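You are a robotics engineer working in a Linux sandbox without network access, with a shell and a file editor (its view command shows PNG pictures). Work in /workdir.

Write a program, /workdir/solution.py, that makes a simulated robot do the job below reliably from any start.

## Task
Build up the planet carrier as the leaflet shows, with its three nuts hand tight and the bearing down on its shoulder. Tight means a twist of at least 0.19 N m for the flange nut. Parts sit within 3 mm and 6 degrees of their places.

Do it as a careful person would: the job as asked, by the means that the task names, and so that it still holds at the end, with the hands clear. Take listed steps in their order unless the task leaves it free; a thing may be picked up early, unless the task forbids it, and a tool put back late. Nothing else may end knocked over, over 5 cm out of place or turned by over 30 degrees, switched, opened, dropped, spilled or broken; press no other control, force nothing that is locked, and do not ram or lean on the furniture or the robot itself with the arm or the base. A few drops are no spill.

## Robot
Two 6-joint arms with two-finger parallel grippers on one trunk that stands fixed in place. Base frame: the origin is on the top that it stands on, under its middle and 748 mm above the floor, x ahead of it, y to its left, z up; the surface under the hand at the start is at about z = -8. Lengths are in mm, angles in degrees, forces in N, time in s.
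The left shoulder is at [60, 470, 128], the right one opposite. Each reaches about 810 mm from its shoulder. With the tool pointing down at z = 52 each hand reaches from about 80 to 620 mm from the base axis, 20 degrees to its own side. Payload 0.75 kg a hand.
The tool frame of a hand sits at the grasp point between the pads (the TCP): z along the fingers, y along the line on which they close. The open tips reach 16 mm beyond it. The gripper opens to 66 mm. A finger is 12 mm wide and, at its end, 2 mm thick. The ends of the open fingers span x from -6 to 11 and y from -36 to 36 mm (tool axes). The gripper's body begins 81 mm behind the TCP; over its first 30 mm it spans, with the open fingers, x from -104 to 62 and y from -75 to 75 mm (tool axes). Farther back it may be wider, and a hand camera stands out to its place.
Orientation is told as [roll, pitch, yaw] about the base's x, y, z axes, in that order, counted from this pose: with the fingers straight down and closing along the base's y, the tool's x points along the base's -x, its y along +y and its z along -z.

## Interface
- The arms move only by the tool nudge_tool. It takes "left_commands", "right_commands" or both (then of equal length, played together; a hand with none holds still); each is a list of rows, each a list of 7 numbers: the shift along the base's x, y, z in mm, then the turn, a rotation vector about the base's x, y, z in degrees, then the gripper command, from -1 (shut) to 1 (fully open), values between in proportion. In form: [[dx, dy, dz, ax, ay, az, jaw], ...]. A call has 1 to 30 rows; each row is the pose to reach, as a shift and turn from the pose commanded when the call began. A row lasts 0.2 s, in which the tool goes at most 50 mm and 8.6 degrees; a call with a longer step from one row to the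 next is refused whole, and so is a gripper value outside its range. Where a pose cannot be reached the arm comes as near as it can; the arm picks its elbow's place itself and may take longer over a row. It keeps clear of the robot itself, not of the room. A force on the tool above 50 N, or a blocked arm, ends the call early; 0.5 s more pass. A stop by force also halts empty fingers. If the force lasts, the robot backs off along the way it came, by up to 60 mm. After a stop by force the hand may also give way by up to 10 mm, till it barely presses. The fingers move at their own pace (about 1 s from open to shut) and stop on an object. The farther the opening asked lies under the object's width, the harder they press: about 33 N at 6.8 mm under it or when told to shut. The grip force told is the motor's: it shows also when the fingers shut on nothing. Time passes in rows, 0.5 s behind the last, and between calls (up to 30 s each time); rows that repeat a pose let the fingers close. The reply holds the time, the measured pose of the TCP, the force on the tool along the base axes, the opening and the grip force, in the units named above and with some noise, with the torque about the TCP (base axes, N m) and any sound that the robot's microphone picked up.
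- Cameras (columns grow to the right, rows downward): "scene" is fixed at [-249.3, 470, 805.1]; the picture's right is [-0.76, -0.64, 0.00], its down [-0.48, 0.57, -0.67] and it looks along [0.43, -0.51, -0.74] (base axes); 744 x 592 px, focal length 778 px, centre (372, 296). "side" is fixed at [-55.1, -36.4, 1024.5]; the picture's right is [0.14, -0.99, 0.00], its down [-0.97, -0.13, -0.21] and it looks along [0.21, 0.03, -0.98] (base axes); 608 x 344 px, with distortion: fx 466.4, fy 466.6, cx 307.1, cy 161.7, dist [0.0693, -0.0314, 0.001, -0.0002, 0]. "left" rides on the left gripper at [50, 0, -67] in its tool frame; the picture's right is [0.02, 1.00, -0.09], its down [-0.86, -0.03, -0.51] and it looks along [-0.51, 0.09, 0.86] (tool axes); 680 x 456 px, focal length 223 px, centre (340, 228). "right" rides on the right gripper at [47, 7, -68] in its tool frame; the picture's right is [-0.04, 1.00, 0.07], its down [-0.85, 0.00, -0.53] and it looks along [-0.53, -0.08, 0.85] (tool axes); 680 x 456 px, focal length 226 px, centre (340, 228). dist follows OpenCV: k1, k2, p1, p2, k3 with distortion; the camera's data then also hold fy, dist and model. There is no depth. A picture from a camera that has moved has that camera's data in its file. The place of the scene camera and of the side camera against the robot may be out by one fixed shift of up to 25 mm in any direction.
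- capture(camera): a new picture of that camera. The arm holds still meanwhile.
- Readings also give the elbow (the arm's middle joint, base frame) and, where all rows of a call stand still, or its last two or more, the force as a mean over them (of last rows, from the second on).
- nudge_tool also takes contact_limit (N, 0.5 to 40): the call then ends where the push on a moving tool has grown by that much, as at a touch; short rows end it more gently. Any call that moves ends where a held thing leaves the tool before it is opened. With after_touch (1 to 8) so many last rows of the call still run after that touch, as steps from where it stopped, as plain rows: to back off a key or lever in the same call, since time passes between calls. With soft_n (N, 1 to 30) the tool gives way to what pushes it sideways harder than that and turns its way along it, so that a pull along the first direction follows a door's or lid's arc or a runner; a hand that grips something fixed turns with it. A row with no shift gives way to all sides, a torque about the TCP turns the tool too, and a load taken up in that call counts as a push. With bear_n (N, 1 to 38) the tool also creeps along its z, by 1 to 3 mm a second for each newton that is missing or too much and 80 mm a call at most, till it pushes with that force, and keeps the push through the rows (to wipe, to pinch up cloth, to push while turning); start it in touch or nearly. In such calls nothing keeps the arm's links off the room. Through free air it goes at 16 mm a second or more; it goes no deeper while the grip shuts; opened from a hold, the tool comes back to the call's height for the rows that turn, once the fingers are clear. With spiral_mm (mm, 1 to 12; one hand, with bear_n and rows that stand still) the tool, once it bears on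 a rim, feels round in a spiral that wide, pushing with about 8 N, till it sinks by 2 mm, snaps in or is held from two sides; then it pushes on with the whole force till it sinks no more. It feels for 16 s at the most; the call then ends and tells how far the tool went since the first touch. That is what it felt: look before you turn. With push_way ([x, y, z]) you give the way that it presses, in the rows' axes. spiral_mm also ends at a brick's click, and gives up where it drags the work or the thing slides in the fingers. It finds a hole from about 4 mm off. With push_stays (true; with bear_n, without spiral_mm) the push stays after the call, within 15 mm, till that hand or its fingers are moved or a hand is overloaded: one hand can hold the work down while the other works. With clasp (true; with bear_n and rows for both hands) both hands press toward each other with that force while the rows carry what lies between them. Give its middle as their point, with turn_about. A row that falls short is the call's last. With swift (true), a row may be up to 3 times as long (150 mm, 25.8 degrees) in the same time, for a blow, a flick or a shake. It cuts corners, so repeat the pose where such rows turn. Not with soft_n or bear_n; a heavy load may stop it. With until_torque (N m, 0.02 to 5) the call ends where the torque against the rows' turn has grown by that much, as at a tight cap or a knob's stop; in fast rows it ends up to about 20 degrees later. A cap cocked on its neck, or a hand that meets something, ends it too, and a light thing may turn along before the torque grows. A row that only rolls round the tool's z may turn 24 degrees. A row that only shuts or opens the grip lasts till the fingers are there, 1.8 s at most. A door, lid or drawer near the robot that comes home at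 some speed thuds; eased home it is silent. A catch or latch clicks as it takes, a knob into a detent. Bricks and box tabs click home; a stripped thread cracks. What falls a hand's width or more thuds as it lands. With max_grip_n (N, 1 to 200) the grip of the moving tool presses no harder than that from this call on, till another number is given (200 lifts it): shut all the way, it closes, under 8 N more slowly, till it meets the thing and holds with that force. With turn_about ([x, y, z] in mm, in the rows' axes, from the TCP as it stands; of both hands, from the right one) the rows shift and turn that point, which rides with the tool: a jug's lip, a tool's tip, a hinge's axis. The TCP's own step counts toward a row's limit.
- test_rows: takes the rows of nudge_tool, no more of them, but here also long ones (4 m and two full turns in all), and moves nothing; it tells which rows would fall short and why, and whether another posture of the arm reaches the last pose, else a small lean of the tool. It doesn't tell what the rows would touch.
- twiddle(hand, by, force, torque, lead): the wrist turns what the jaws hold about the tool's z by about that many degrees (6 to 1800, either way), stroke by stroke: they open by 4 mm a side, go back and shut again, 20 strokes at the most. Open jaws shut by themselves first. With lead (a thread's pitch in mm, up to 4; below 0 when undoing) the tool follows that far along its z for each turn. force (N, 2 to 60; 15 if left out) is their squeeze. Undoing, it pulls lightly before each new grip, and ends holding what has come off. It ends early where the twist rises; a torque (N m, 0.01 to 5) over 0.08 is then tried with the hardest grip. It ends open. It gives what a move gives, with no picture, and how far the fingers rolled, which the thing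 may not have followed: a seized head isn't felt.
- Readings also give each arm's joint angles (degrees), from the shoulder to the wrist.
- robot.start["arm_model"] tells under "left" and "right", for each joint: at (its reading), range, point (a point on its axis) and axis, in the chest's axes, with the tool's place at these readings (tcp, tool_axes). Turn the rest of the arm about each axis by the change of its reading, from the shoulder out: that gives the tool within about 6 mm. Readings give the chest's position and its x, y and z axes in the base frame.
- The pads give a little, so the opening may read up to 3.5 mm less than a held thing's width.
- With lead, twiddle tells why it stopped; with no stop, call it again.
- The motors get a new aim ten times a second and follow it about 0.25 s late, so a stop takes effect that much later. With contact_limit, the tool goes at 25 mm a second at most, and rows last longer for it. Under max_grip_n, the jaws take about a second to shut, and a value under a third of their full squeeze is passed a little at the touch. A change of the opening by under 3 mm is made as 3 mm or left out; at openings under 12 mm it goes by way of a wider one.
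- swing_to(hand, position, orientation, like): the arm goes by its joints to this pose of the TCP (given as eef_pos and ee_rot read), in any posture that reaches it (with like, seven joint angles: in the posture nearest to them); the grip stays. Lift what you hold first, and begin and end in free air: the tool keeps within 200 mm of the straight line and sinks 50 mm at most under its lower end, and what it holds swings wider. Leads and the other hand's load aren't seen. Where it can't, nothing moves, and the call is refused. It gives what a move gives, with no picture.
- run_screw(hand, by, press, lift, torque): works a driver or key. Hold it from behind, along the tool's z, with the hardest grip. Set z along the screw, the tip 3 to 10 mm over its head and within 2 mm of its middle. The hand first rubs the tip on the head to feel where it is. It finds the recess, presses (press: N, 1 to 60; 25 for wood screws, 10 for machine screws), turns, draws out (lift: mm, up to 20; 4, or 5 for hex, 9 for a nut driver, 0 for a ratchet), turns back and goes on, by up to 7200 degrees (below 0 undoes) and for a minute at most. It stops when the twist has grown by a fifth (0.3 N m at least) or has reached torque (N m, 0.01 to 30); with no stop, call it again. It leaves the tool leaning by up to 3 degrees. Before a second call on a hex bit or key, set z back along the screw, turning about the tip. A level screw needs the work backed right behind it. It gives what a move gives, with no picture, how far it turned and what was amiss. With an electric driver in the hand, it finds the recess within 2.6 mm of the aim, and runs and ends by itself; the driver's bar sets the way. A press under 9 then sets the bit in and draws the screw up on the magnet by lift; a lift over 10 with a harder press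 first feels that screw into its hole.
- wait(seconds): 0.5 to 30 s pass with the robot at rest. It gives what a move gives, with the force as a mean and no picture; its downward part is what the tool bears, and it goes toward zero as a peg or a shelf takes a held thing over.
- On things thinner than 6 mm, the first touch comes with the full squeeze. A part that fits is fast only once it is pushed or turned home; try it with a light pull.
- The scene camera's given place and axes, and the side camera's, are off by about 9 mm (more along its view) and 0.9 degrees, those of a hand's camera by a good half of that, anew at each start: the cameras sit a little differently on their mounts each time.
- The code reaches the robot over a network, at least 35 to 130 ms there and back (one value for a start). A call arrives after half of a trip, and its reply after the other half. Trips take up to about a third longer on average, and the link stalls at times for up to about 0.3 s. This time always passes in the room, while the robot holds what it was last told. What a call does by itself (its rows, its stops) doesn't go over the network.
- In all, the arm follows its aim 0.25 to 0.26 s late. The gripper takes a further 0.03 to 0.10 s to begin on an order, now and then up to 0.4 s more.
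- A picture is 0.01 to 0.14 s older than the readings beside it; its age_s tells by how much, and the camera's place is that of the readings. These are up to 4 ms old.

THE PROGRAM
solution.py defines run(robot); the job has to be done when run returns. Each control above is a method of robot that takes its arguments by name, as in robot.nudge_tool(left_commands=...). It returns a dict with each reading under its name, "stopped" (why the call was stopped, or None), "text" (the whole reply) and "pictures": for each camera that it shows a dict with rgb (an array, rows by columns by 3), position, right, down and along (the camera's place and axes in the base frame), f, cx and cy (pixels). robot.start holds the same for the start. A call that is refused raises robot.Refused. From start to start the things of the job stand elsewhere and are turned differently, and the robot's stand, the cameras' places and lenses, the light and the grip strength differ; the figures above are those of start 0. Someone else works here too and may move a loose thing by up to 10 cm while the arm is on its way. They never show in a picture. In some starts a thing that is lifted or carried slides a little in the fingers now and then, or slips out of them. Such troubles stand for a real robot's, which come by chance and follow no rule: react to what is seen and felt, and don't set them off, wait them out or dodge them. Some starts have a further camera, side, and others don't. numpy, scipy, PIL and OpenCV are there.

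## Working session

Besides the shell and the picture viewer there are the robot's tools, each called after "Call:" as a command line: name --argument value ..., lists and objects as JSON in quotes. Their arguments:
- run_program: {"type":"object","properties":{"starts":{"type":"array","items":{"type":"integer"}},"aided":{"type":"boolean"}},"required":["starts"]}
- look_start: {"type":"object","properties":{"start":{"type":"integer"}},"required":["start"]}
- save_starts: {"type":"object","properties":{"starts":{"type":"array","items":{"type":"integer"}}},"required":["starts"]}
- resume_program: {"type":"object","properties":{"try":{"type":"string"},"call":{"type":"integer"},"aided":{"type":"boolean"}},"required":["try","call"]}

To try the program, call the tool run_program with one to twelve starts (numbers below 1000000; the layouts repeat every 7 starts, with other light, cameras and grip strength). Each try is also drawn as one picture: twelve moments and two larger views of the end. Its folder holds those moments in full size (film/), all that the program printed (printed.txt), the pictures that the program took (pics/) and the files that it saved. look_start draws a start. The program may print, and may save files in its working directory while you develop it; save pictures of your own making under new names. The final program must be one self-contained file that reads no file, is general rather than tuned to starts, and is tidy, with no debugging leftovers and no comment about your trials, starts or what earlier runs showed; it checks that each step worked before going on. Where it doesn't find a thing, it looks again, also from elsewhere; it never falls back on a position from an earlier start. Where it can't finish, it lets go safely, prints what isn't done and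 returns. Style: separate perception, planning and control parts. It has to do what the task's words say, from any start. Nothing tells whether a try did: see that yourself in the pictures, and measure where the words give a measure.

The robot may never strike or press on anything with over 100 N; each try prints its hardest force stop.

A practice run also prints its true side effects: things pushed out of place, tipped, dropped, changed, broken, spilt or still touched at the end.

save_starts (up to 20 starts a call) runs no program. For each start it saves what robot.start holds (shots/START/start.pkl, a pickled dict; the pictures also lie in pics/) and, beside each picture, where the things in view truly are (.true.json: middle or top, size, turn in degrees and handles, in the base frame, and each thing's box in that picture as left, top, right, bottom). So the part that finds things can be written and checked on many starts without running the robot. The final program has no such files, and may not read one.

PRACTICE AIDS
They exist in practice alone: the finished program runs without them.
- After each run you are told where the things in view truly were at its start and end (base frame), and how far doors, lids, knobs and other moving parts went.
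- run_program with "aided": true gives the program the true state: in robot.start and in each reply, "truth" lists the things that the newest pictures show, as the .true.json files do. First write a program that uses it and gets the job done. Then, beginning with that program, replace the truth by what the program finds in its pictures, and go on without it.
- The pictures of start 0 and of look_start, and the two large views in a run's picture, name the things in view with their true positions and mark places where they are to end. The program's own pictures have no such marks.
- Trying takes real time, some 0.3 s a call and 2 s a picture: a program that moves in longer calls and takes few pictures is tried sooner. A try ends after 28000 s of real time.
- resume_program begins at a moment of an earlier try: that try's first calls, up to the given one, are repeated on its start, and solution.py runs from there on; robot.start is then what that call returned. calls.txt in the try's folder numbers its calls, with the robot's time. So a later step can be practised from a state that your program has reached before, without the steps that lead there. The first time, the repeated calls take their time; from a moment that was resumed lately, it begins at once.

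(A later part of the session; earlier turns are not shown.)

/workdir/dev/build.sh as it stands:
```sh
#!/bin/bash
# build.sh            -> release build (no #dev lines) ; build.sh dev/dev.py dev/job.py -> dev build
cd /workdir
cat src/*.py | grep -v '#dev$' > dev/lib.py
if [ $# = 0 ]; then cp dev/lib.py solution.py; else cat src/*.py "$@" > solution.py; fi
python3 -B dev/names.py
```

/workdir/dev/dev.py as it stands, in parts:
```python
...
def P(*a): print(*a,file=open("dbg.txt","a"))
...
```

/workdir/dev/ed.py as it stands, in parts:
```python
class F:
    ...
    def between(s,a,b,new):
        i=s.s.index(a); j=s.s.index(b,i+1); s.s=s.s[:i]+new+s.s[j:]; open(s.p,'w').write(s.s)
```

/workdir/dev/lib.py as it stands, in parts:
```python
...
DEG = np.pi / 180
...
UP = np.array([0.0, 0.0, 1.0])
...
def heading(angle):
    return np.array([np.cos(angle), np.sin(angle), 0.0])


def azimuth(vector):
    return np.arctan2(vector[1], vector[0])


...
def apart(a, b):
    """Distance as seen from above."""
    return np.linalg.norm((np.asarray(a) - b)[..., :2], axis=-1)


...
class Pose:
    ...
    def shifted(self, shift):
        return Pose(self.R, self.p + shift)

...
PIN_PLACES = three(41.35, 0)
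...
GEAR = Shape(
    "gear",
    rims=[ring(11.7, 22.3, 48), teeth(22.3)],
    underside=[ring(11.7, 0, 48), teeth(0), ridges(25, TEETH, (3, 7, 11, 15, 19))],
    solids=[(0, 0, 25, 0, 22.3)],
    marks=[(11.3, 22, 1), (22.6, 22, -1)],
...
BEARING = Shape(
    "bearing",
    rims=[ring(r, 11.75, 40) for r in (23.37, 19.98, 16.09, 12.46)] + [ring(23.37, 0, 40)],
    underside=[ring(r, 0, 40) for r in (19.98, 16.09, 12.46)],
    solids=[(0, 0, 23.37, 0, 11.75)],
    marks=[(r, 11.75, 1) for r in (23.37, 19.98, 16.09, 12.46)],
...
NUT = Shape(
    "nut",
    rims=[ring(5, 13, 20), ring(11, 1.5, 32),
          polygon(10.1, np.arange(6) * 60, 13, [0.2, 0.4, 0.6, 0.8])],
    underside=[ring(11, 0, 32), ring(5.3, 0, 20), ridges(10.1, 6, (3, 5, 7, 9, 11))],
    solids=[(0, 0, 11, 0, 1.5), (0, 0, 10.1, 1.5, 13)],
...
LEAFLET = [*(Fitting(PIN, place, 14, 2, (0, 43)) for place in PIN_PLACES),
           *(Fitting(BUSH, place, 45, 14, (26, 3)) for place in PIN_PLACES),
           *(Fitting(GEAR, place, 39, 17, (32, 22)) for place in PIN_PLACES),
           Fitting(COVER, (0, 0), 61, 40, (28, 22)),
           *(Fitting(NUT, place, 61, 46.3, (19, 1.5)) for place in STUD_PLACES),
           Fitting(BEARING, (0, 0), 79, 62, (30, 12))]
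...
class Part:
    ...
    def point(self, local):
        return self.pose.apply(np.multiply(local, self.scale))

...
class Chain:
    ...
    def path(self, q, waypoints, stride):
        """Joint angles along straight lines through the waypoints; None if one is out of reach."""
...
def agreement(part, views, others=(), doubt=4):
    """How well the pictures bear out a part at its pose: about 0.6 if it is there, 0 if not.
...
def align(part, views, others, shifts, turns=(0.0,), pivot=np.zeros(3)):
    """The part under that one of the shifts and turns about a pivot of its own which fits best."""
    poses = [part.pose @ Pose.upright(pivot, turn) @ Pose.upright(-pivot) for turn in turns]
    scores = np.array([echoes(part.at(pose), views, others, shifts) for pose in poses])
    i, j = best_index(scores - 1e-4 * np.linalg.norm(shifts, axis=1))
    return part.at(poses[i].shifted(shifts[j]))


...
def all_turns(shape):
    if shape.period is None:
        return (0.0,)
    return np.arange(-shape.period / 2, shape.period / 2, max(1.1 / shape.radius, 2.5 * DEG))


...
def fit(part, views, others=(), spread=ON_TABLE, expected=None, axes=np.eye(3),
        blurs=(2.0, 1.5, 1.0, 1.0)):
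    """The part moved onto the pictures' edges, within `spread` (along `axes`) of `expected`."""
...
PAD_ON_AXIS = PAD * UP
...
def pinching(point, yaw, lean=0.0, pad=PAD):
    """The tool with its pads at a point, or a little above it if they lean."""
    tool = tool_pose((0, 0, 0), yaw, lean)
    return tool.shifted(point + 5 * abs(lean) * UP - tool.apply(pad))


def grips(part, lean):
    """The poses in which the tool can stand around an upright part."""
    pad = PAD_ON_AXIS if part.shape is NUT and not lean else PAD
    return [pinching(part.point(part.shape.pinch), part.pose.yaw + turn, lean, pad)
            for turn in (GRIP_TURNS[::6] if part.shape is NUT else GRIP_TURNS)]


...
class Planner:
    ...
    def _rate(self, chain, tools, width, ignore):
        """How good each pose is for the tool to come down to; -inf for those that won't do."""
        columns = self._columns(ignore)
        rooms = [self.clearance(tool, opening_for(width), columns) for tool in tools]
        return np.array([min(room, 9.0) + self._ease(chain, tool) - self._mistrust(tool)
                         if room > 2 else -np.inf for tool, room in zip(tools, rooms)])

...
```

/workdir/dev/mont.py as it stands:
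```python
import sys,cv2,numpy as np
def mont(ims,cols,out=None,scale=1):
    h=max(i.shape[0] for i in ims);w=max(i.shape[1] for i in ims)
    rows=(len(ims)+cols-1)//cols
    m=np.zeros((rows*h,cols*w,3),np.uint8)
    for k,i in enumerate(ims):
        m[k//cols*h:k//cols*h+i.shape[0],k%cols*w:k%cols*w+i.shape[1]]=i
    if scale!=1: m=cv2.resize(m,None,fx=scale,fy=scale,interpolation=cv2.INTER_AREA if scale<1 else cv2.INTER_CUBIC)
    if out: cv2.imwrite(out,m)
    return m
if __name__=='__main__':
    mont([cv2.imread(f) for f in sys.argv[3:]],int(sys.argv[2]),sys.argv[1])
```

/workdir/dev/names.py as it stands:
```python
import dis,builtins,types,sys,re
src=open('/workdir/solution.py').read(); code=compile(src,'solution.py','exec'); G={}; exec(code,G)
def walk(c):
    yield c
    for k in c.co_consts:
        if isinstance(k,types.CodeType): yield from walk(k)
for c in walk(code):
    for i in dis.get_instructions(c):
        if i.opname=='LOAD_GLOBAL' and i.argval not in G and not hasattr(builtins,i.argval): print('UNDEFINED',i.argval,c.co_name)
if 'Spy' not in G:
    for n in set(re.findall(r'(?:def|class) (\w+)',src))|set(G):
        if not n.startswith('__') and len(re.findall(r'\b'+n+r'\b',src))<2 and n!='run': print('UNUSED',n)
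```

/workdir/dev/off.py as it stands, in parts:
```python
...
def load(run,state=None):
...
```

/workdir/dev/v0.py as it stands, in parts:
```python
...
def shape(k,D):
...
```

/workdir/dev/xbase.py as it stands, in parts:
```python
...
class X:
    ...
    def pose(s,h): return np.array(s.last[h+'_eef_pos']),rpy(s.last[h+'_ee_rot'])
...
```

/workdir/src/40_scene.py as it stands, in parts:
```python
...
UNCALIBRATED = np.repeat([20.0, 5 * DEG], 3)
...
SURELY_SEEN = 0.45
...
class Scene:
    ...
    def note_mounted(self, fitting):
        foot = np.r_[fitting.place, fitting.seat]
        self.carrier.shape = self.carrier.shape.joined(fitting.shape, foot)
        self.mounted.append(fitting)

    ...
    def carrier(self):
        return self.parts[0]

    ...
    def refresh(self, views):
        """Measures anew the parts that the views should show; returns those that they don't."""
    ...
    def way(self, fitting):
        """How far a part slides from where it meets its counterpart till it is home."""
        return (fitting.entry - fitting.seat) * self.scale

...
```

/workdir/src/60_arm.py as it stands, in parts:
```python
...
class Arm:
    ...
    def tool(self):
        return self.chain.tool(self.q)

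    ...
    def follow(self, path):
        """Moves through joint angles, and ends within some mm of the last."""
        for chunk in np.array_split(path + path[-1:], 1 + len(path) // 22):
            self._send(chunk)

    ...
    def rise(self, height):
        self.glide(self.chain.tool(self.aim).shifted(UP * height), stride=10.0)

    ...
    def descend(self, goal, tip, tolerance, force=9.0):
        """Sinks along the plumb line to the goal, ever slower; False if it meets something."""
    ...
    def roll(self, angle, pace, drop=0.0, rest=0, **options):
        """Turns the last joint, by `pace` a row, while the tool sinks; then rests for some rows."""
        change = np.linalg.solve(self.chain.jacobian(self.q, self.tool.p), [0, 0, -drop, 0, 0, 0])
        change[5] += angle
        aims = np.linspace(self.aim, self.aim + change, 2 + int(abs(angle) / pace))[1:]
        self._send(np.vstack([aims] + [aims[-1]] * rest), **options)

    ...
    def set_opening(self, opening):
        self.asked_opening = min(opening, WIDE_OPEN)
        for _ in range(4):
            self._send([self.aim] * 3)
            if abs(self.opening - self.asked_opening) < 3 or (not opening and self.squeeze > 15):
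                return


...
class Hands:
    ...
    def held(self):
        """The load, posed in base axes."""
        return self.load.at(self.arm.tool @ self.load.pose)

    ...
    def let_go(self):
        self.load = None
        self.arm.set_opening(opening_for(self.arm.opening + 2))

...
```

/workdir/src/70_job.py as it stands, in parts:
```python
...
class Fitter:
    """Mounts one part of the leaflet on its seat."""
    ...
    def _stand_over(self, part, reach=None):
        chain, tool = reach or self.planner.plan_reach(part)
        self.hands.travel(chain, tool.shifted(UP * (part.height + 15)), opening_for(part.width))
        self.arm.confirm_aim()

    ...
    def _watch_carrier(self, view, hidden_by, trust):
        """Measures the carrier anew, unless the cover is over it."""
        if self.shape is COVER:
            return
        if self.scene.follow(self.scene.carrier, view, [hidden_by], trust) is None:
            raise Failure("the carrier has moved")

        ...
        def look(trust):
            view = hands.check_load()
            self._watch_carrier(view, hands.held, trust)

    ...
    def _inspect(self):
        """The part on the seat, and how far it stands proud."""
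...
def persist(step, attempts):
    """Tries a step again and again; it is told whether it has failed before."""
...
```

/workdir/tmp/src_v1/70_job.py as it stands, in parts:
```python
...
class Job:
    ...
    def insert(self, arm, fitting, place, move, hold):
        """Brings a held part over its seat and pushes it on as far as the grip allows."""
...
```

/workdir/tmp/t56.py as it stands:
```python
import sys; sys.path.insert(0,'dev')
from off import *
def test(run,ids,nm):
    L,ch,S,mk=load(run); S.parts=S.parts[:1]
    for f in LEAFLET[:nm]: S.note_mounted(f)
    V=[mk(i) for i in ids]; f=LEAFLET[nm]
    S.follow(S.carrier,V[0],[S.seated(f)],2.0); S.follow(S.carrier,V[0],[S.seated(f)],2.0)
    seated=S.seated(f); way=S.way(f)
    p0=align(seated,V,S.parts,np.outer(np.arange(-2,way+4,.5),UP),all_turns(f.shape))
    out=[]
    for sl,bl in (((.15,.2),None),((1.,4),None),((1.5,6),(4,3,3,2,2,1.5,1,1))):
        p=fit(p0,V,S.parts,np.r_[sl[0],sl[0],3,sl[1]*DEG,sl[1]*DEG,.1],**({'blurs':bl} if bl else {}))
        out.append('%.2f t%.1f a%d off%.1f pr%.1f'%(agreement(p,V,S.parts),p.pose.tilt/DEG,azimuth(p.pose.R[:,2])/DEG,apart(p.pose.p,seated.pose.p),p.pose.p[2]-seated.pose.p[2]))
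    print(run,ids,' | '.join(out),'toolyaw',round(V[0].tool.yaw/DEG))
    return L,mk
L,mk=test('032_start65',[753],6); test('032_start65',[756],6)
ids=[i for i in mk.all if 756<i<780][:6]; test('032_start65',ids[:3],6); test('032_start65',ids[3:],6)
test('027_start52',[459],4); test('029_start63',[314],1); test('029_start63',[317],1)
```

```bash
cd /workdir && grep -n "" runs/032_start65/dbg.txt | tail -75 | cut -c1-220
```

```text
234:on_seat bush -0.46 0.66 0.1
235:MOUNTED bush 643
236:TAKE 645 left bush [ 93.84 290.59  -6.78] [ 78. -25. 146.   2.  60.  -4.]
237:follow bush [ 0.09 -0.21  1.4 ] 0.0 0.75 0.75
238:follow bush [ 0.17  0.25 -0.07] -0.0 0.79 0.79
239:shut [-0.48  0.87 -0.54] -0.6815866167843794
240:follow bush [-0.34  0.61  0.11] -0.0 0.78 0.8
241:hold bush [-0.15 -0.15  0.73] [-0.    0.02 -0.03] 0.7 0.76
242:follow carrier [-0.33  0.11  0.41] -0.2 0.69 0.69
243:hold bush [-0.13 -0.09  0.17] [ 0.01  0.02 -0.1 ] 0.77 0.78
244:follow carrier [-0.07 -0.15 -0.32] 0.0 0.69 0.69
245:above 683 [0.49 0.21 1.3 ] [74. 39. 64.  2. 79. 13.]
246:entered [-0.74  1.42 -4.64] -1.7000000000000002
247:  press [-0.3 -0.3 -1.6] 0.0 1.5 20.7
248:  press [-0.2 -0.5 -3.4] 0.0 0.5 20.7
249:  press [-0.2 -0.6 -7.9] 0.0 1.2 20.7
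250:  press [  0.1  -0.4 -12.1] 0.0 1.2 20.7
251:  press [  0.1  -0.6 -16.4] 0.0 1.1 20.7
252:  press [  0.4  -0.8 -19.6] 0.0 1.9 20.7
253:  press [  0.5  -0.7 -23. ] 0.0 0.9 20.7
254:  press [  0.2  -0.6 -26.2] 0.0 3.5 20.7
255:  press [  0.2  -0.6 -26.2] 0.0 3.8 20.7
256:  press [  0.2  -0.7 -26.3] 2.0 6.1 20.7
257:  press [  0.2  -0.7 -26.4] 5.0 9.6 20.7
258:  press [  0.3  -0.6 -26.4] 8.6 14.5 20.7
259:pressed 31.0
260:follow carrier [ 0.15  0.1  -0.04] 0.0 0.7 0.7
261:on_seat bush -1.8 0.68 0.0
262:follow carrier [-0.07 -0.12  0.16] 0.1 0.71 0.71
263:on_seat bush -2.01 0.7 0.1
264:MOUNTED bush 703
265:TAKE 705 left gear [234.05 157.89  -6.78] [ 60.   8. 111.   2.  63.  -8.]
266:follow gear [-0.49  0.27  1.72] 0.1 0.74 0.74
267:follow gear [-0.33  0.08 -0.13] 0.0 0.69 0.69
268:shut [ 0.69 -0.51  0.19] -0.5246200390334366
269:follow gear [ 0.26  0.1  -0.41] -0.1 0.63 0.63
270:hold gear [-0.07 -0.07  0.27] [0.03 0.03 0.05] 0.69 0.69
271:follow carrier [ 0.39 -0.01  0.11] -0.2 0.79 0.79
272:hold gear [ 0.19 -0.02 -0.2 ] [0.02 0.   0.05] 0.71 0.71
273:follow carrier [-0.01  0.07 -0.28] 0.1 0.78 0.78
274:above 741 [0.12 0.15 1.78] [ 67.  39.  65.   1.  78. -15.]
275:entered [-0.15 -0.45 -2.04] 6.800000000000001
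276:  press [-0.3 -0.6 -2.6] 3.8 5.3 49.2
277:  press [-0.3 -0.6 -2.7] 2.8 6.5 49.2
278:  press [-0.  -0.1 -5.7] 6.2 9.8 49.2
279:  press [-0.1 -0.1 -5.9] 5.2 13.4 49.2
280:pressed 8.0
281:follow carrier [ 0.12 -0.02  0.01] 0.1 0.74 0.74
282:on_seat gear 12.99 0.28 0.2
283:follow carrier [-0.19 -0.01  0.38] -0.2 0.75 0.75
284:on_seat gear 13.25 0.3 0.2
285:FAILURE 756 the gear is not on its seat
286:refresh carrier [ 0.02  0.44 -0.24] 3 0.67
287:on_seat gear 12.39 0.39 0.4
288:scan gear [([242.0, -29.0, 65.0], 90, -8, 0.13), ([177.0, -2.0, 79.0], 90, -72, 0.11), ([242.0, -29.0, 63.0], 90, -7, 0.09), ([240.0, -39.0, 75.0], 90, 176, 0.09)]
289:  scan 11 took 16 7 3
290:scan gear [([451.0, -67.0, 20.0], 90, -79, 0.28), ([444.0, -69.0, 20.0], 90, 102, 0.27), ([446.0, -68.0, 20.0], 90, -79, 0.27), ([434.0, -34.0, 20.0], 90, 90, 0.22)]
291:  scan 12 took 45 36 4
292:scan gear []
293:  scan 13 took 0 1 0
294:scan gear [([30.0, 53.0, 20.0], 90, -119, 0.26), ([31.0, 54.0, 20.0], 90, 59, 0.25), ([30.0, 54.0, 20.0], 90, 59, 0.24), ([27.0, 55.0, 20.0], 90, -116, 0.24)]
295:  scan 14 took 90 77 12
296:scan gear [([37.0, -50.0, 20.0], 90, 126, 0.22), ([405.0, 110.0, 20.0], 90, 101, 0.21), ([405.0, 19.0, 20.0], 90, 90, 0.2), ([381.0, 20.0, 20.0], 90, -79, 0.2)]
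297:  scan 15 took 80 77 12
298:scan gear []
299:  scan 16 took 0 1 1
300:scan gear []
301:  scan 17 took 0 1 0
302:scan gear [([400.0, 56.0, 20.0], 90, 112, 0.21), ([400.0, 56.0, 20.0], 90, -68, 0.21), ([391.0, 79.0, 20.0], 90, 143, 0.2), ([414.0, 34.0, 20.0], 90, -50, 0.2)]
303:  scan 18 took 92 77 12
304:scan gear []
305:  scan 19 took 0 1 1
306:scan gear [([12.0, -62.0, 20.0], 90, -80, 0.23), ([12.0, -63.0, 20.0], 90, 99, 0.23), ([-2.0, -61.0, 20.0], 90, -89, 0.23), ([17.0, -61.0, 20.0], 90, -79, 0.2)]
307:  scan 20 took 83 77 12
308:DONE 564.496038923
```

```bash
cd /workdir && cat > tmp/t57.py <<'E'
import sys; sys.path.insert(0,'dev')
from off import *
L,ch,S,mk=load('032_start65')
for i in range(735,775):
    n,k,d=L[i]
    T=[e for e in (d.get('truth') or []) if e['name'].split()[-1] in('gear','bush','pin')]
    c=S.carrier.point((*PIN_PLACES[0],0))
    T=[e for e in T if np.hypot(*(np.array(e['centre'][:2])-c[:2]))<15]
    print(i,n,[(e['name'].split()[-1],e['centre'],e.get('tilt')) for e in T], d.get('left_ft_force'), d.get('left_opening'))
print(T)
E
python3 tmp/t57.py | cut -c1-330; python3 tmp/t56.py
```

```text
735 nudge_tool [('bush', [259.0, -12.0, 19.0], 0), ('gear', [259.0, -13.0, 55.0], 0), ('pin', [259.0, -12.0, 17.0], 0)] [0.3, -0.5, -1.0] 49.2
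736 capture [('bush', [259.0, -12.0, 19.0], 0), ('gear', [259.0, -13.0, 55.0], 0), ('pin', [259.0, -12.0, 17.0], 0)] None None
737 nudge_tool [('bush', [259.0, -12.0, 19.0], 0), ('gear', [258.0, -13.0, 51.0], 0), ('pin', [259.0, -12.0, 17.0], 0)] [0.0, -1.5, -0.6] 49.2
738 nudge_tool [('bush', [259.0, -12.0, 19.0], 0), ('gear', [259.0, -14.0, 50.0], 0), ('pin', [259.0, -12.0, 17.0], 0)] [-0.4, -0.8, -1.6] 49.2
739 nudge_tool [('bush', [259.0, -12.0, 19.0], 0), ('gear', [259.0, -13.0, 48.0], 0), ('pin', [259.0, -12.0, 17.0], 0)] [0.6, -0.4, -0.5] 49.2
740 nudge_tool [('bush', [259.0, -12.0, 19.0], 0), ('gear', [259.0, -13.0, 46.0], 0), ('pin', [259.0, -12.0, 17.0], 0)] [0.2, -1.1, -0.7] 49.2
741 nudge_tool [('bush', [259.0, -12.0, 19.0], 0), ('gear', [259.0, -13.0, 45.0], 0), ('pin', [259.0, -12.0, 17.0], 0)] [-0.1, 0.3, 0.1] 49.2
742 nudge_tool [('bush', [259.0, -12.0, 19.0], 0), ('gear', [260.0, -14.0, 43.0], 0), ('pin', [259.0, -12.0, 17.0], 0)] [-0.1, 0.8, -1.2] 49.2
743 nudge_tool [('bush', [259.0, -12.0, 19.0], 0), ('gear', [260.0, -14.0, 43.0], 1), ('pin', [259.0, -12.0, 17.0], 0)] [1.1, -0.5, 0.3] 49.2
744 nudge_tool [('bush', [259.0, -13.0, 19.0], 0), ('gear', [259.0, -13.0, 41.0], 0), ('pin', [259.0, -12.0, 17.0], 0)] [-1.3, 0.9, 1.0] 49.2
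745 nudge_tool [('bush', [259.0, -13.0, 19.0], 0), ('gear', [259.0, -13.0, 41.0], 0), ('pin', [259.0, -12.0, 17.0], 0)] [0.2, -0.1, 1.0] 49.2
746 nudge_tool [('bush', [259.0, -13.0, 19.0], 0), ('gear', [259.0, -13.0, 41.0], 1), ('pin', [259.0, -12.0, 17.0], 0)] [0.3, -1.6, 6.4] 49.2
747 nudge_tool [('bush', [259.0, -13.0, 19.0], 0), ('gear', [259.0, -14.0, 41.0], 2), ('pin', [259.0, -13.0, 17.0], 0)] [0.1, 0.4, 6.9] 49.2
748 nudge_tool [('bush', [259.0, -13.0, 19.0], 0), ('gear', [259.0, -14.0, 38.0], 6), ('pin', [259.0, -13.0, 17.0], 0)] [0.7, -2.2, 5.3] 49.2
749 nudge_tool [('bush', [259.0, -13.0, 19.0], 0), ('gear', [259.0, -14.0, 38.0], 6), ('pin', [259.0, -13.0, 17.0], 0)] [0.5, 0.8, 6.5] 49.2
750 nudge_tool [('bush', [259.0, -13.0, 19.0], 0), ('gear', [259.0, -14.0, 35.0], 6), ('pin', [259.0, -13.0, 17.0], 0)] [0.8, -1.8, 9.8] 49.2
751 nudge_tool [('bush', [259.0, -13.0, 19.0], 0), ('gear', [259.0, -14.0, 35.0], 6), ('pin', [259.0, -13.0, 17.0], 0)] [-1.4, 0.6, 13.4] 49.2
752 nudge_tool [('bush', [259.0, -13.0, 19.0], 0), ('gear', [259.0, -14.0, 35.0], 6), ('pin', [259.0, -13.0, 17.0], 0)] [-0.5, 2.1, 5.5] 49.2
753 capture [('bush', [259.0, -13.0, 19.0], 0), ('gear', [259.0, -14.0, 35.0], 6), ('pin', [259.0, -13.0, 17.0], 0)] None None
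754 nudge_tool [('bush', [259.0, -13.0, 19.0], 0), ('gear', [259.0, -14.0, 35.0], 6), ('pin', [259.0, -13.0, 17.0], 0)] [-1.2, 3.2, 0.6] 65.1
755 nudge_tool [('bush', [259.0, -13.0, 19.0], 0), ('gear', [259.0, -14.0, 35.0], 6), ('pin', [259.0, -13.0, 17.0], 0)] [-0.2, 0.4, -2.4] 65.1
756 capture [('bush', [259.0, -13.0, 19.0], 0), ('gear', [259.0, -14.0, 35.0], 6), ('pin', [259.0, -13.0, 17.0], 0)] None None
757 nudge_tool [('bush', [259.0, -13.0, 19.0], 0), ('gear', [259.0, -14.0, 35.0], 6), ('pin', [259.0, -13.0, 17.0], 0)] [0.5, -1.7, -2.3] 65.1
758 nudge_tool [('bush', [259.0, -13.0, 19.0], 0), ('gear', [259.0, -14.0, 35.0], 6), ('pin', [259.0, -13.0, 17.0], 0)] [-0.1, -0.9, -0.9] 65.1
759 capture [('bush', [259.0, -13.0, 19.0], 0), ('gear', [259.0, -14.0, 35.0], 6), ('pin', [259.0, -13.0, 17.0], 0)] None None
760 nudge_tool [('bush', [259.0, -13.0, 19.0], 0), ('gear', [259.0, -14.0, 35.0], 6), ('pin', [259.0, -13.0, 17.0], 0)] [-0.7, -0.4, -2.2] 65.1
761 capture [('bush', [259.0, -13.0, 19.0], 0), ('gear', [259.0, -14.0, 35.0], 6), ('pin', [259.0, -13.0, 17.0], 0)] None None
762 nudge_tool [('bush', [259.0, -13.0, 19.0], 0), ('gear', [259.0, -14.0, 35.0], 6), ('pin', [259.0, -13.0, 17.0], 0)] [-0.3, -0.5, -1.8] 65.1
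763 capture [('bush', [259.0, -13.0, 19.0], 0), ('gear', [259.0, -14.0, 35.0], 6), ('pin', [259.0, -13.0, 17.0], 0)] None None
764 nudge_tool [('bush', [259.0, -13.0, 19.0], 0), ('gear', [259.0, -14.0, 35.0], 6), ('pin', [259.0, -13.0, 17.0], 0)] [0.4, -1.3, -2.2] 65.1
765 capture [('bush', [259.0, -13.0, 19.0], 0), ('gear', [259.0, -14.0, 35.0], 6), ('pin', [259.0, -13.0, 17.0], 0)] None None
766 nudge_tool [('bush', [259.0, -13.0, 19.0], 0), ('gear', [259.0, -14.0, 35.0], 6), ('pin', [259.0, -13.0, 17.0], 0)] [0.1, -0.7, -1.7] 65.1
767 capture [('bush', [259.0, -13.0, 19.0], 0), ('gear', [259.0, -14.0, 35.0], 6), ('pin', [259.0, -13.0, 17.0], 0)] None None
768 nudge_tool [('bush', [259.0, -13.0, 19.0], 0), ('gear', [259.0, -14.0, 35.0], 6), ('pin', [259.0, -13.0, 17.0], 0)] [-0.4, -0.9, -2.2] 65.1
769 capture [('bush', [259.0, -13.0, 19.0], 0), ('gear', [259.0, -14.0, 35.0], 6), ('pin', [259.0, -13.0, 17.0], 0)] None None
770 nudge_tool [('bush', [259.0, -13.0, 19.0], 0), ('gear', [259.0, -14.0, 35.0], 6), ('pin', [259.0, -13.0, 17.0], 0)] [0.2, -0.6, -0.9] 65.1
771 capture [('bush', [259.0, -13.0, 19.0], 0), ('gear', [259.0, -14.0, 35.0], 6), ('pin', [259.0, -13.0, 17.0], 0)] None None
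772 nudge_tool [('bush', [259.0, -13.0, 19.0], 0), ('gear', [259.0, -14.0, 35.0], 6), ('pin', [259.0, -13.0, 17.0], 0)] [-1.0, -0.2, -2.2] 65.1
773 capture [('bush', [259.0, -13.0, 19.0], 0), ('gear', [259.0, -14.0, 35.0], 6), ('pin', [259.0, -13.0, 17.0], 0)] None None
774 nudge_tool [('bush', [259.0, -13.0, 19.0], 0), ('gear', [259.0, -14.0, 35.0], 6), ('pin', [259.0, -13.0, 17.0], 0)] [1.1, -0.5, -2.1] 65.1
[{'name': 'flanged bush', 'centre': [259.0, -13.0, 19.0], 'size': [32.0, 32.0, 25.0], 'yaw': -122.0, 'tilt': 0, 'foot_top_z': [7.0, 32.0]}, {'name': 'planet gear', 'centre': [259.0, -14.0, 35.0], 'size': [50.0, 50.0, 22.0], 'yaw': -84.0, 'tilt': 6, 'foot_top_z': [21.0, 48.0]}, {'name': 'planet pin', 'centre': [259.0, -13.0, 17.0
032_start65 [753] 0.29 t0.2 a-36 off0.2 pr12.5 | 0.32 t2.3 a-57 off0.9 pr11.6 | 0.70 t6.1 a-72 off1.3 pr13.9 toolyaw 101
032_start65 [756] 0.30 t0.2 a-69 off0.2 pr13.3 | 0.66 t5.0 a-82 off0.2 pr12.5 | 0.73 t5.9 a-69 off1.6 pr14.4 toolyaw 100
032_start65 [759, 761, 763] 0.18 t0.1 a164 off0.1 pr11.8 | 0.17 t4.4 a128 off1.5 pr11.6 | 0.24 t7.0 a144 off2.7 pr10.9 toolyaw -58
032_start65 [765, 767, 769] 0.18 t0.1 a171 off0.1 pr11.8 | 0.22 t5.4 a104 off2.2 pr11.7 | 0.25 t8.3 a133 off3.0 pr11.8 toolyaw -57
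027_start52 [459] 0.39 t0.1 a172 off0.1 pr33.5 | 0.41 t2.0 a0 off1.0 pr33.3 | 0.79 t16.5 a-90 off2.5 pr22.2 toolyaw 83
029_start63 [314] 0.57 t0.1 a130 off0.1 pr9.3 | 0.61 t0.6 a123 off0.6 pr10.3 | 0.63 t0.3 a-19 off1.7 pr11.0 toolyaw 110
029_start63 [317] 0.14 t0.1 a-140 off0.1 pr-4.8 | 0.09 t2.0 a-66 off0.4 pr-6.7 | 0.27 t2.4 a113 off0.4 pr-6.6 toolyaw 110
```

```bash
cd /workdir && cat > tmp/t57.py <<'E'
import sys; sys.path.insert(0,'dev')
from off import *
L,ch,S,mk=load('027_start52')
for i in list(range(450,466)):
    n,k,d=L[i]
    T=[e for e in (d.get('truth') or []) if e['name'].split()[-1] in('gear','bush','pin')]
    c=S.carrier.point((*PIN_PLACES[1],0))
    T=[e for e in T if np.hypot(*(np.array(e['centre'][:2])-c[:2]))<15]
    print(i,n,[(e['name'].split()[-1],e['centre'],e.get('tilt')) for e in T])
print(S.table,S.scale)
E
python3 tmp/t57.py | cut -c1-330; cat > tmp/t58.py <<'E'
import sys; sys.path.insert(0,'dev')
from off import *
def test(run,ids,nm,first):
    L,ch,S,mk=load(run); S.parts=S.parts[:1]
    for f in LEAFLET[:nm]: S.note_mounted(f)
    V=[mk(i) for i in ids]; f=LEAFLET[nm]; v=mk(first)
    S.follow(S.carrier,v,[S.seated(f)],2.0); S.follow(S.carrier,v,[S.seated(f)],2.0)
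    if len(V)>1: S.refresh(V)
    seated=S.seated(f); way=S.way(f)
    p0=align(seated,V,S.parts,np.outer(np.arange(-2,way+4,.5),UP),all_turns(f.shape))
    out=[]
    for sl,bl in (((.15,.2),None),((1.,4),None),((1.5,6),(4,3,3,2,2,1.5,1,1))):
        p=fit(p0,V,S.parts,np.r_[sl[0],sl[0],3,sl[1]*DEG,sl[1]*DEG,.1],**({'blurs':bl} if bl else {}))
        out.append('%.2f t%.1f a%d off%.1f pr%.1f'%(agreement(p,V,S.parts),p.pose.tilt/DEG,azimuth(p.pose.R[:,2])/DEG,apart(p.pose.p,seated.pose.p),p.pose.p[2]-seated.pose.p[2]))
    print(run,ids,' | '.join(out),'toolyaw',round(V[0].tool.yaw/DEG))
test('032_start65',[759,761,763],6,756); test('032_start65',[765,767,769],6,756)
for i in (759,761,763): test('032_start65',[i],6,756)
E
python3 tmp/t58.py
```

```text
450 nudge_tool [('pin', [170.0, 6.0, 18.0], 2), ('bush', [171.0, 3.0, 49.0], 0)]
451 nudge_tool [('pin', [170.0, 5.0, 18.0], 2), ('bush', [170.0, 2.0, 48.0], 6)]
452 nudge_tool [('pin', [170.0, 6.0, 18.0], 4), ('bush', [170.0, 3.0, 48.0], 6)]
453 nudge_tool [('pin', [170.0, 6.0, 18.0], 4), ('bush', [170.0, 3.0, 48.0], 6)]
454 nudge_tool [('pin', [170.0, 6.0, 18.0], 4), ('bush', [170.0, 3.0, 48.0], 8)]
455 nudge_tool [('pin', [171.0, 5.0, 18.0], 1), ('bush', [170.0, 3.0, 44.0], 11)]
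456 nudge_tool [('pin', [171.0, 4.0, 18.0], 2), ('bush', [170.0, 2.0, 44.0], 12)]
457 nudge_tool [('pin', [171.0, 4.0, 18.0], 2), ('bush', [170.0, 1.0, 44.0], 13)]
458 nudge_tool [('pin', [171.0, 4.0, 18.0], 3), ('bush', [170.0, 1.0, 44.0], 14)]
459 capture [('pin', [171.0, 4.0, 18.0], 3), ('bush', [170.0, 1.0, 44.0], 14)]
460 nudge_tool [('pin', [170.0, 7.0, 29.0], 2), ('bush', [169.0, 5.0, 58.0], 13)]
461 capture [('pin', [170.0, 7.0, 29.0], 2), ('bush', [169.0, 5.0, 59.0], 13)]
462 capture [('pin', [170.0, 7.0, 29.0], 1), ('bush', [169.0, 5.0, 59.0], 13)]
463 nudge_tool [('pin', [170.0, 7.0, 29.0], 2), ('bush', [169.0, 4.0, 59.0], 12)]
464 nudge_tool [('pin', [171.0, 5.0, 28.0], 9), ('bush', [171.0, 2.0, 59.0], 12)]
465 nudge_tool [('pin', [174.0, -10.0, 16.0], 90), ('bush', [171.0, 2.0, 58.0], 12)]
-3.018083533829756 0.9222101817163818
032_start65 [759, 761, 763] 0.38 t0.5 a-95 off0.6 pr12.6 | 0.43 t3.7 a-129 off1.1 pr12.1 | 0.80 t6.0 a-85 off0.2 pr13.0 toolyaw -58
032_start65 [765, 767, 769] 0.38 t0.5 a-102 off0.6 pr12.4 | 0.46 t4.7 a-124 off1.1 pr11.9 | 0.77 t6.9 a-83 off0.6 pr12.9 toolyaw -57
032_start65 [759] 0.39 t0.2 a-113 off0.2 pr13.0 | 0.50 t6.4 a-126 off1.9 pr11.1 | 0.80 t6.0 a-80 off1.1 pr14.4 toolyaw -58
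032_start65 [761] 0.48 t0.3 a-57 off0.4 pr9.9 | 0.75 t5.6 a-85 off0.2 pr12.8 | 0.76 t5.9 a-84 off0.3 pr12.8 toolyaw -113
032_start65 [763] 0.48 t0.2 a-84 off0.3 pr13.0 | 0.89 t5.1 a-63 off0.1 pr14.6 | 0.91 t5.9 a-71 off0.5 pr15.6 toolyaw -39
```

```bash
cd /workdir && python3 - <<'E'
import sys; sys.path.insert(0,'dev'); from ed import F
f=F('40')
f("""WORK_AREA = (""","""ASKEW = np.r_[1.5, 1.5, 3.0, 6 * DEG, 6 * DEG, 0.1]
FROM_AFAR = (4, 3, 3, 2, 2, 1.5, 1, 1)  # blurs for a fit whose first guess is rough
WORK_AREA = (""")
f("spread=UNCALIBRATED, blurs=(4, 3, 3, 2, 2, 1.5, 1, 1))","spread=UNCALIBRATED, blurs=FROM_AFAR)")
f("""        part = fit(part, views, self.parts, slack)
        score, proud = agreement(part, views, self.parts), part.pose.p[2] - seated.pose.p[2]
""","""        askew = fit(part, views, self.parts, ASKEW, blurs=FROM_AFAR)
        part = fit(part, views, self.parts, slack)
        score, askew_score = (agreement(one, views, self.parts) for one in (part, askew))
        P('  askew', round(score, 2), round(askew_score, 2), round(askew.pose.tilt / DEG, 1))  #dev
        if askew_score > max(score + 0.15, SURELY_SEEN):
            part, score = askew, askew_score
        proud = part.pose.p[2] - seated.pose.p[2]
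""")
f=F('50')
f('''        """The arm and the pose that suit best to stand upright around a part."""
        tools = grips(part, 0.0)
        merits = np.array([self._rate(chain, tools, part.width, ()) for chain in self.scene.chains])
''','''        """The arm and the pose that suit best to stand upright around a part.

        If the part leans, the fingers are to close along the way that it leans.
        """
        tools = grips(part, 0.0)
        merits = np.array([self._rate(chain, tools, part.width, ()) for chain in self.scene.chains])
        merits += [150 * abs(tool.R[:, 1] @ part.pose.R[:, 2]) for tool in tools]
''')
f=F('70')
f('''        part, proud = self._inspect()
        if proud < (3.0 if self.shape is NUT else 1.8) and self.shape is not BEARING:
''','''        part, proud = self._inspect()
        if proud > 3.0 and not part.is_upright:
            P('WEDGED', self.arm.robot.n, proud, part.pose.tilt / DEG); print('wedged', part.shape.name, round(proud, 1), round(part.pose.tilt / DEG))  #dev
            self._pinch(part)
            part, proud = self._inspect()
        if proud < (3.0 if self.shape is NUT else 1.8) and self.shape is not BEARING:
''')
f.between("        if abs(angle) < 15 * DEG:\n","def persist(",'''        if abs(angle) > 15 * DEG:
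            P('TURN BACK', self.arm.robot.n, angle / DEG); print('turn back', round(angle / DEG))  #dev
            self._pinch(self.seated, angle)
            self._watch_carrier(self.arm.look(), self.seated, 1.0)


''')
f('''    def _press_home(self):
''','''    def _pinch(self, part, turn=0.0):
        """Shuts the fingers on what is on the seat, which sets it upright; turns it and lets go."""
        proud = UP * (part.pose.p[2] - self.seated.pose.p[2])
        self._stand_over(part)
        arm = self.arm
        self._watch_carrier(arm.look(), part, 1.0)
        point = self.seated.point(self.shape.pinch) + proud
        if arm.descend(pinching(point, arm.tool.yaw + np.pi, 0.0, PAD_ON_AXIS), PAD_ON_AXIS, 0.9):
            arm.set_opening(0.0)
            arm.roll(-arm.clockwise * turn, 3 * DEG)
            self.hands.let_go()
        arm.rise(32.0)

    def _press_home(self):
''')
E
cat dev/ed.py; sed -n '/def _turn_back/,/^def run/p' src/70_job.py; cat dev/job.py dev/turn.py
```

```text
class F:
    def __init__(s,n):
        import glob
        s.p=glob.glob(f'/workdir/src/{n}*.py')[0] if not n.endswith('.py') else '/workdir/'+n; s.s=open(s.p).read()
    def __call__(s,a,b):
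        assert a in s.s,('MISSING',a)
        s.s=s.s.replace(a,b); open(s.p,'w').write(s.s)
    def between(s,a,b,new):
        i=s.s.index(a); j=s.s.index(b,i+1); s.s=s.s[:i]+new+s.s[j:]; open(s.p,'w').write(s.s)
    def _turn_back(self):
        """Takes the bearing's seat and undoes what the carrier has turned along with the nuts."""
        angle = wrap(self.scene.first_yaw - self.scene.carrier.pose.yaw, CARRIER.period)
        if abs(angle) > 15 * DEG:
            P('TURN BACK', self.arm.robot.n, angle / DEG); print('turn back', round(angle / DEG))  #dev
            self._pinch(self.seated, angle)
            self._watch_carrier(self.arm.look(), self.seated, 1.0)


def persist(step, attempts):
    """Tries a step again and again; it is told whether it has failed before."""
    for attempt in range(attempts):
        try:
            return step(attempt > 0)
        except (Failure, np.linalg.LinAlgError) as failure:
            P('FAILURE', LOG and len(LOG) - 1, failure); print(len(LOG) - 1, str(failure)[:70])  #dev
            trouble = failure
    raise Stuck(trouble)


def run(robot):
def dev_bearings(J,W,V):
    S=J.scene; savestate(J.hands)
    for p in S.parts: P('found',p.shape.name,p.pose.p,round(agreement(p,[v for v in V+W if v.faces(p)],S.parts),2))
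    P('scale',S.scale,'table',S.table,'n',len(W),len(V),'call',len(LOG)-1)
    for a in J.hands.arms: P('errs',errs(a.chain))
    P('misfit',np.array([S.misfit(w) for w in W]))
    if len(S.parts)<15: print('only',len(S.parts))
SCANS=[];MOUNTED=[]
def dev_found(J,part,views):
    for v in views[:1]: draw(v,[part]+J.scene.parts,'found')
    T=[e for e in (J.hands.arm.robot.truth or []) if e['name'].split()[-1]==part.shape.name]
    if T:
        e=min(T,key=lambda e:np.linalg.norm(np.subtract(e['centre'],part.middle)))
        P('  truth',np.subtract(e['centre'],part.middle).round(1),e.get('tilt'))
_scan=Scene.scan
def scan(s,shape,views,tiles,least):
    t=time.process_time(); r=_scan(s,shape,views,tiles,least)
    SCANS.append((shape.name,[v.n for v in views],tiles,least,[(p.shape.name,p.pose.R,p.pose.p) for p in s.parts],list(MOUNTED),[(p.pose.R,p.pose.p) for p in r]))
    pickle.dump(SCANS,open('scans.pkl','wb')); P('  scan',len(SCANS)-1,'took',round(time.process_time()-t),len(tiles),len(views)); return r
Scene.scan=scan
_nm=Scene.note_mounted
def nm(s,f): _nm(s,f); MOUNTED.append(LEAFLET.index(f)); P('MOUNTED',f.shape.name,len(LOG)-1)
Scene.note_mounted=nm
def main(robot):
    job_run(robot); P('DONE',time.process_time())
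# dev only: pretends that the carrier has turned
_tb=Fitter._turn_back
def tb(s):
    if abs(wrap(s.scene.first_yaw-s.scene.carrier.pose.yaw,CARRIER.period))<15*DEG: s.scene.first_yaw+=22*DEG
    _tb(s)
Fitter._turn_back=tb
```

```bash
cd /workdir && cat > dev/wedge.py <<'E'
# dev only: lands parts a little off and pushes, so that they wedge
_po=Fitter._push_on
RIM=dict(rng=None,done=set())
def po(s,entry,past):
    if RIM['rng'] is None: RIM['rng']=np.random.default_rng(int(abs(s.scene.scale)*1e7)%100000)
    i=LEAFLET.index(s.fitting)
    if i in RIM['done'] or s.shape not in (GEAR,BEARING) and i!=4: return _po(s,entry,past)
    RIM['done'].add(i); r=RIM['rng']
    d=r.uniform(1.0,1.7); a=r.uniform(-0.3,0.3)+np.pi*r.integers(2)
    off=entry.R@heading(a)*d*(1,1,0)
    depth=_po(s,entry.shifted(off),past)
    T=[e for e in (s.arm.robot.truth or []) if e['name'].split()[-1]==s.shape.name]
    e=min(T,key=lambda e:np.linalg.norm(np.subtract(e['centre'],s.hands.held.middle))) if T else {}
    P('RIM',s.arm.robot.n,s.shape.name,round(d,1),round(a/DEG),'depth',round(depth,1),'tilt',e.get('tilt'))
    return depth
Fitter._push_on=po
E
dev/build.sh dev/dev.py dev/job.py dev/wedge.py
```

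```text
(no output)
```

Call:
run_program --starts '[65,51,58,69,70,71]' --aided true

```text
start 65: the simulator could not run this start; take another

start 51: the simulator could not run this start; take another

start 58: the simulator could not run this start; take another

start 69: the simulator could not run this start; take another

start 70: the simulator could not run this start; take another

start 71: the simulator could not run this start; take another
```

```bash
cd /workdir; df -h /workdir /tmp; du -sh runs tmp; ls runs | tail -8; python3 -c "import ast;ast.parse(open('solution.py').read());print('ok')"; free -g; ps aux --sort=-%mem | head -5
```

```text
Filesystem      Size  Used Avail Use% Mounted on
/dev/vda        252G   16G   66G  20% /
/dev/vda        252G   16G   66G  20% /
14G	runs
503M	tmp
032_start67
032_start68
033_start51
033_start58
033_start65
033_start69
033_start70
033_start71
ok
               total        used        free      shared  buff/cache   available
Mem:               3           0           3           0           0           3
Swap:              0           0           0
USER       PID %CPU %MEM    VSZ   RSS TTY      STAT START   TIME COMMAND
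root         1  0.5  0.3  68028 14940 ?        S<Ll Jan04   7:21 /process_api --firecracker-init --addr 0.0.0.0:2024 --max-ws-buffer-size 32768 --block-local-connections --log-vsock-port 5002 --control-vsock-port 5001 --listen-vsock-port 2024 --tcp-readiness-only --auth-required
agent      452  0.0  0.1   6312  5304 ?        Ss   Jan04   0:00 bash /dev/fd/3
agent    18563  0.0  0.1   7112  4228 ?        R    21:25   0:00 ps aux --sort=-%mem
```

```bash
cd /workdir; for d in runs/033_*; do echo $d; ls $d | head; tail -2 $d/calls.txt 2>/dev/null | cut -c1-160; done; tail -20 solution.py
```

```text
runs/033_start51
dbg.txt
ov
pics
printed.txt
scans.pkl
solution.py
state.pkl
runs/033_start58
dbg.txt
ov
pics
printed.txt
scans.pkl
solution.py
state.pkl
runs/033_start65
dbg.txt
ov
pics
printed.txt
scans.pkl
solution.py
state.pkl
runs/033_start69
dbg.txt
ov
pics
printed.txt
scans.pkl
solution.py
state.pkl
runs/033_start70
dbg.txt
ov
pics
printed.txt
scans.pkl
solution.py
state.pkl
runs/033_start71
dbg.txt
ov
pics
printed.txt
scans.pkl
solution.py
state.pkl
def nm(s,f): _nm(s,f); MOUNTED.append(LEAFLET.index(f)); P('MOUNTED',f.shape.name,len(LOG)-1)
Scene.note_mounted=nm
def main(robot):
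    job_run(robot); P('DONE',time.process_time())
# dev only: lands parts a little off and pushes, so that they wedge
_po=Fitter._push_on
RIM=dict(rng=None,done=set())
def po(s,entry,past):
    if RIM['rng'] is None: RIM['rng']=np.random.default_rng(int(abs(s.scene.scale)*1e7)%100000)
    i=LEAFLET.index(s.fitting)
    if i in RIM['done'] or s.shape not in (GEAR,BEARING) and i!=4: return _po(s,entry,past)
    RIM['done'].add(i); r=RIM['rng']
    d=r.uniform(1.0,1.7); a=r.uniform(-0.3,0.3)+np.pi*r.integers(2)
    off=entry.R@heading(a)*d*(1,1,0)
    depth=_po(s,entry.shifted(off),past)
    T=[e for e in (s.arm.robot.truth or []) if e['name'].split()[-1]==s.shape.name]
    e=min(T,key=lambda e:np.linalg.norm(np.subtract(e['centre'],s.hands.held.middle))) if T else {}
    P('RIM',s.arm.robot.n,s.shape.name,round(d,1),round(a/DEG),'depth',round(depth,1),'tilt',e.get('tilt'))
    return depth
Fitter._push_on=po
```

```bash
cd /workdir && for d in runs/033_*; do echo "== $d $(stat -c %y $d/dbg.txt | cut -c12-19)"; cat $d/printed.txt | tr '\n' ';' | cut -c1-400; echo; grep -E "RIM|WEDGED|FAILURE|TAMP" $d/dbg.txt | cut -c1-120; tail -1 $d/dbg.txt | cut -c1-150; done
```

```text
== runs/033_start51 21:24:57
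twist 0.32;twist 0.36;1012 help nut 0;

RIM 382 bush 1.1 177 depth 31.3 tilt 0
RIM 501 gear 1.5 5 depth 21.7 tilt 0
RIM 560 gear 1.1 185 depth 21.7 tilt 1
RIM 621 gear 1.5 195 depth 21.5 tilt 2
  turn 110 10.9 0.034999999999999996
== runs/033_start58 21:24:57
176 the arm stopped in row 6 (left hand): the held thing left the tool; th;tamp gear 14.0;tamp gear 11.9;tamp gear 15.1;751 the cover is gone;twist 0.39;twist 0.32;1151 help nut 0;

FAILURE 176 the arm stopped in row 6 (left hand): the held thing left the tool; the commanded pose is now the measured o
RIM 411 bush 1.4 176 depth 32.4 tilt 0
RIM 536 gear 1.0 186 depth 8.4 tilt 0
TAMP 13.976958673447076
RIM 621 gear 1.7 188 depth 10.8 tilt 1
TAMP 11.858300458385399
RIM 702 gear 1.3 8 depth 6.0 tilt 1
TAMP 15.126019566290907
FAILURE 751 the cover is gone
above 1242 [ 0.67 -0.21  0.84] [ 67.  21.  91.  -0.  68. -39.]
== runs/033_start65 21:24:57
342 the arm stopped in row 5 (left hand): the held thing left the tool; th;545 retry gear 3.1;547 the gear has slipped;tamp gear 12.0;tamp gear 16.0;wedged gear 19.6 5;tamp gear 19.1;twist 0.3;

FAILURE 342 the arm stopped in row 5 (left hand): the held thing left the tool; the commanded pose is now the measured o
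RIM 415 bush 1.1 197 depth 30.8 tilt 0
RIM 544 gear 1.6 186 depth 3.1 tilt 13
FAILURE 547 the gear has slipped
TAMP 11.996139863594685
RIM 713 gear 1.3 172 depth 7.2 tilt 4
TAMP 16.044874629135933
RIM 793 gear 1.2 183 depth 3.6 tilt 5
WEDGED 797 19.61874444640674 5.040975688181333
TAMP 19.141886044075875
  press [ 0.1  0.1 -0.1] 9.6 13.9 16.3
== runs/033_start69 21:24:57
316 the bush is gone;tamp gear 15.6;583 retry gear 1.7;tamp gear 17.6;tamp gear 16.8;twist 0.29;twist 0.38;

FAILURE 316 the bush is gone
RIM 388 bush 1.4 2 depth 30.1 tilt 1
RIM 503 gear 1.3 193 depth 6.1 tilt 1
TAMP 15.646315437794938
RIM 582 gear 1.4 8 depth 1.7 tilt 0
TAMP 17.583293609876222
RIM 696 gear 1.7 -6 depth 4.7 tilt 0
TAMP 16.802195179086254
  press [ 0.  -0.1 -0. ] 0.0 -0.9 15.6
== runs/033_start70 21:24:49
349 the bush is gone;tamp gear 14.3;tamp gear 13.6;twist 0.37;twist 0.3;

FAILURE 349 the bush is gone
RIM 424 bush 1.4 -15 depth 33.6 tilt 0
RIM 545 gear 1.0 -1 depth 8.2 tilt 1
TAMP 14.34319147971714
RIM 633 gear 1.1 180 depth 23.3 tilt 0
RIM 689 gear 1.3 194 depth 10.2 tilt 2
TAMP 13.628079322414045
  press [ 0.   0.  -0.1] 11.8 13.9 17.2
== runs/033_start71 21:24:56
147 help pin 0;254 help pin 0;twist 0.32;twist 0.29;1125 help nut 0;

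RIM 486 bush 1.1 -12 depth 29.0 tilt 0
RIM 617 gear 1.2 -13 depth 20.5 tilt 0
RIM 678 gear 1.2 176 depth 20.5 tilt 0
RIM 738 gear 1.4 194 depth 20.4 tilt 0
  turn 164 11.1 0.010000000000000002
```

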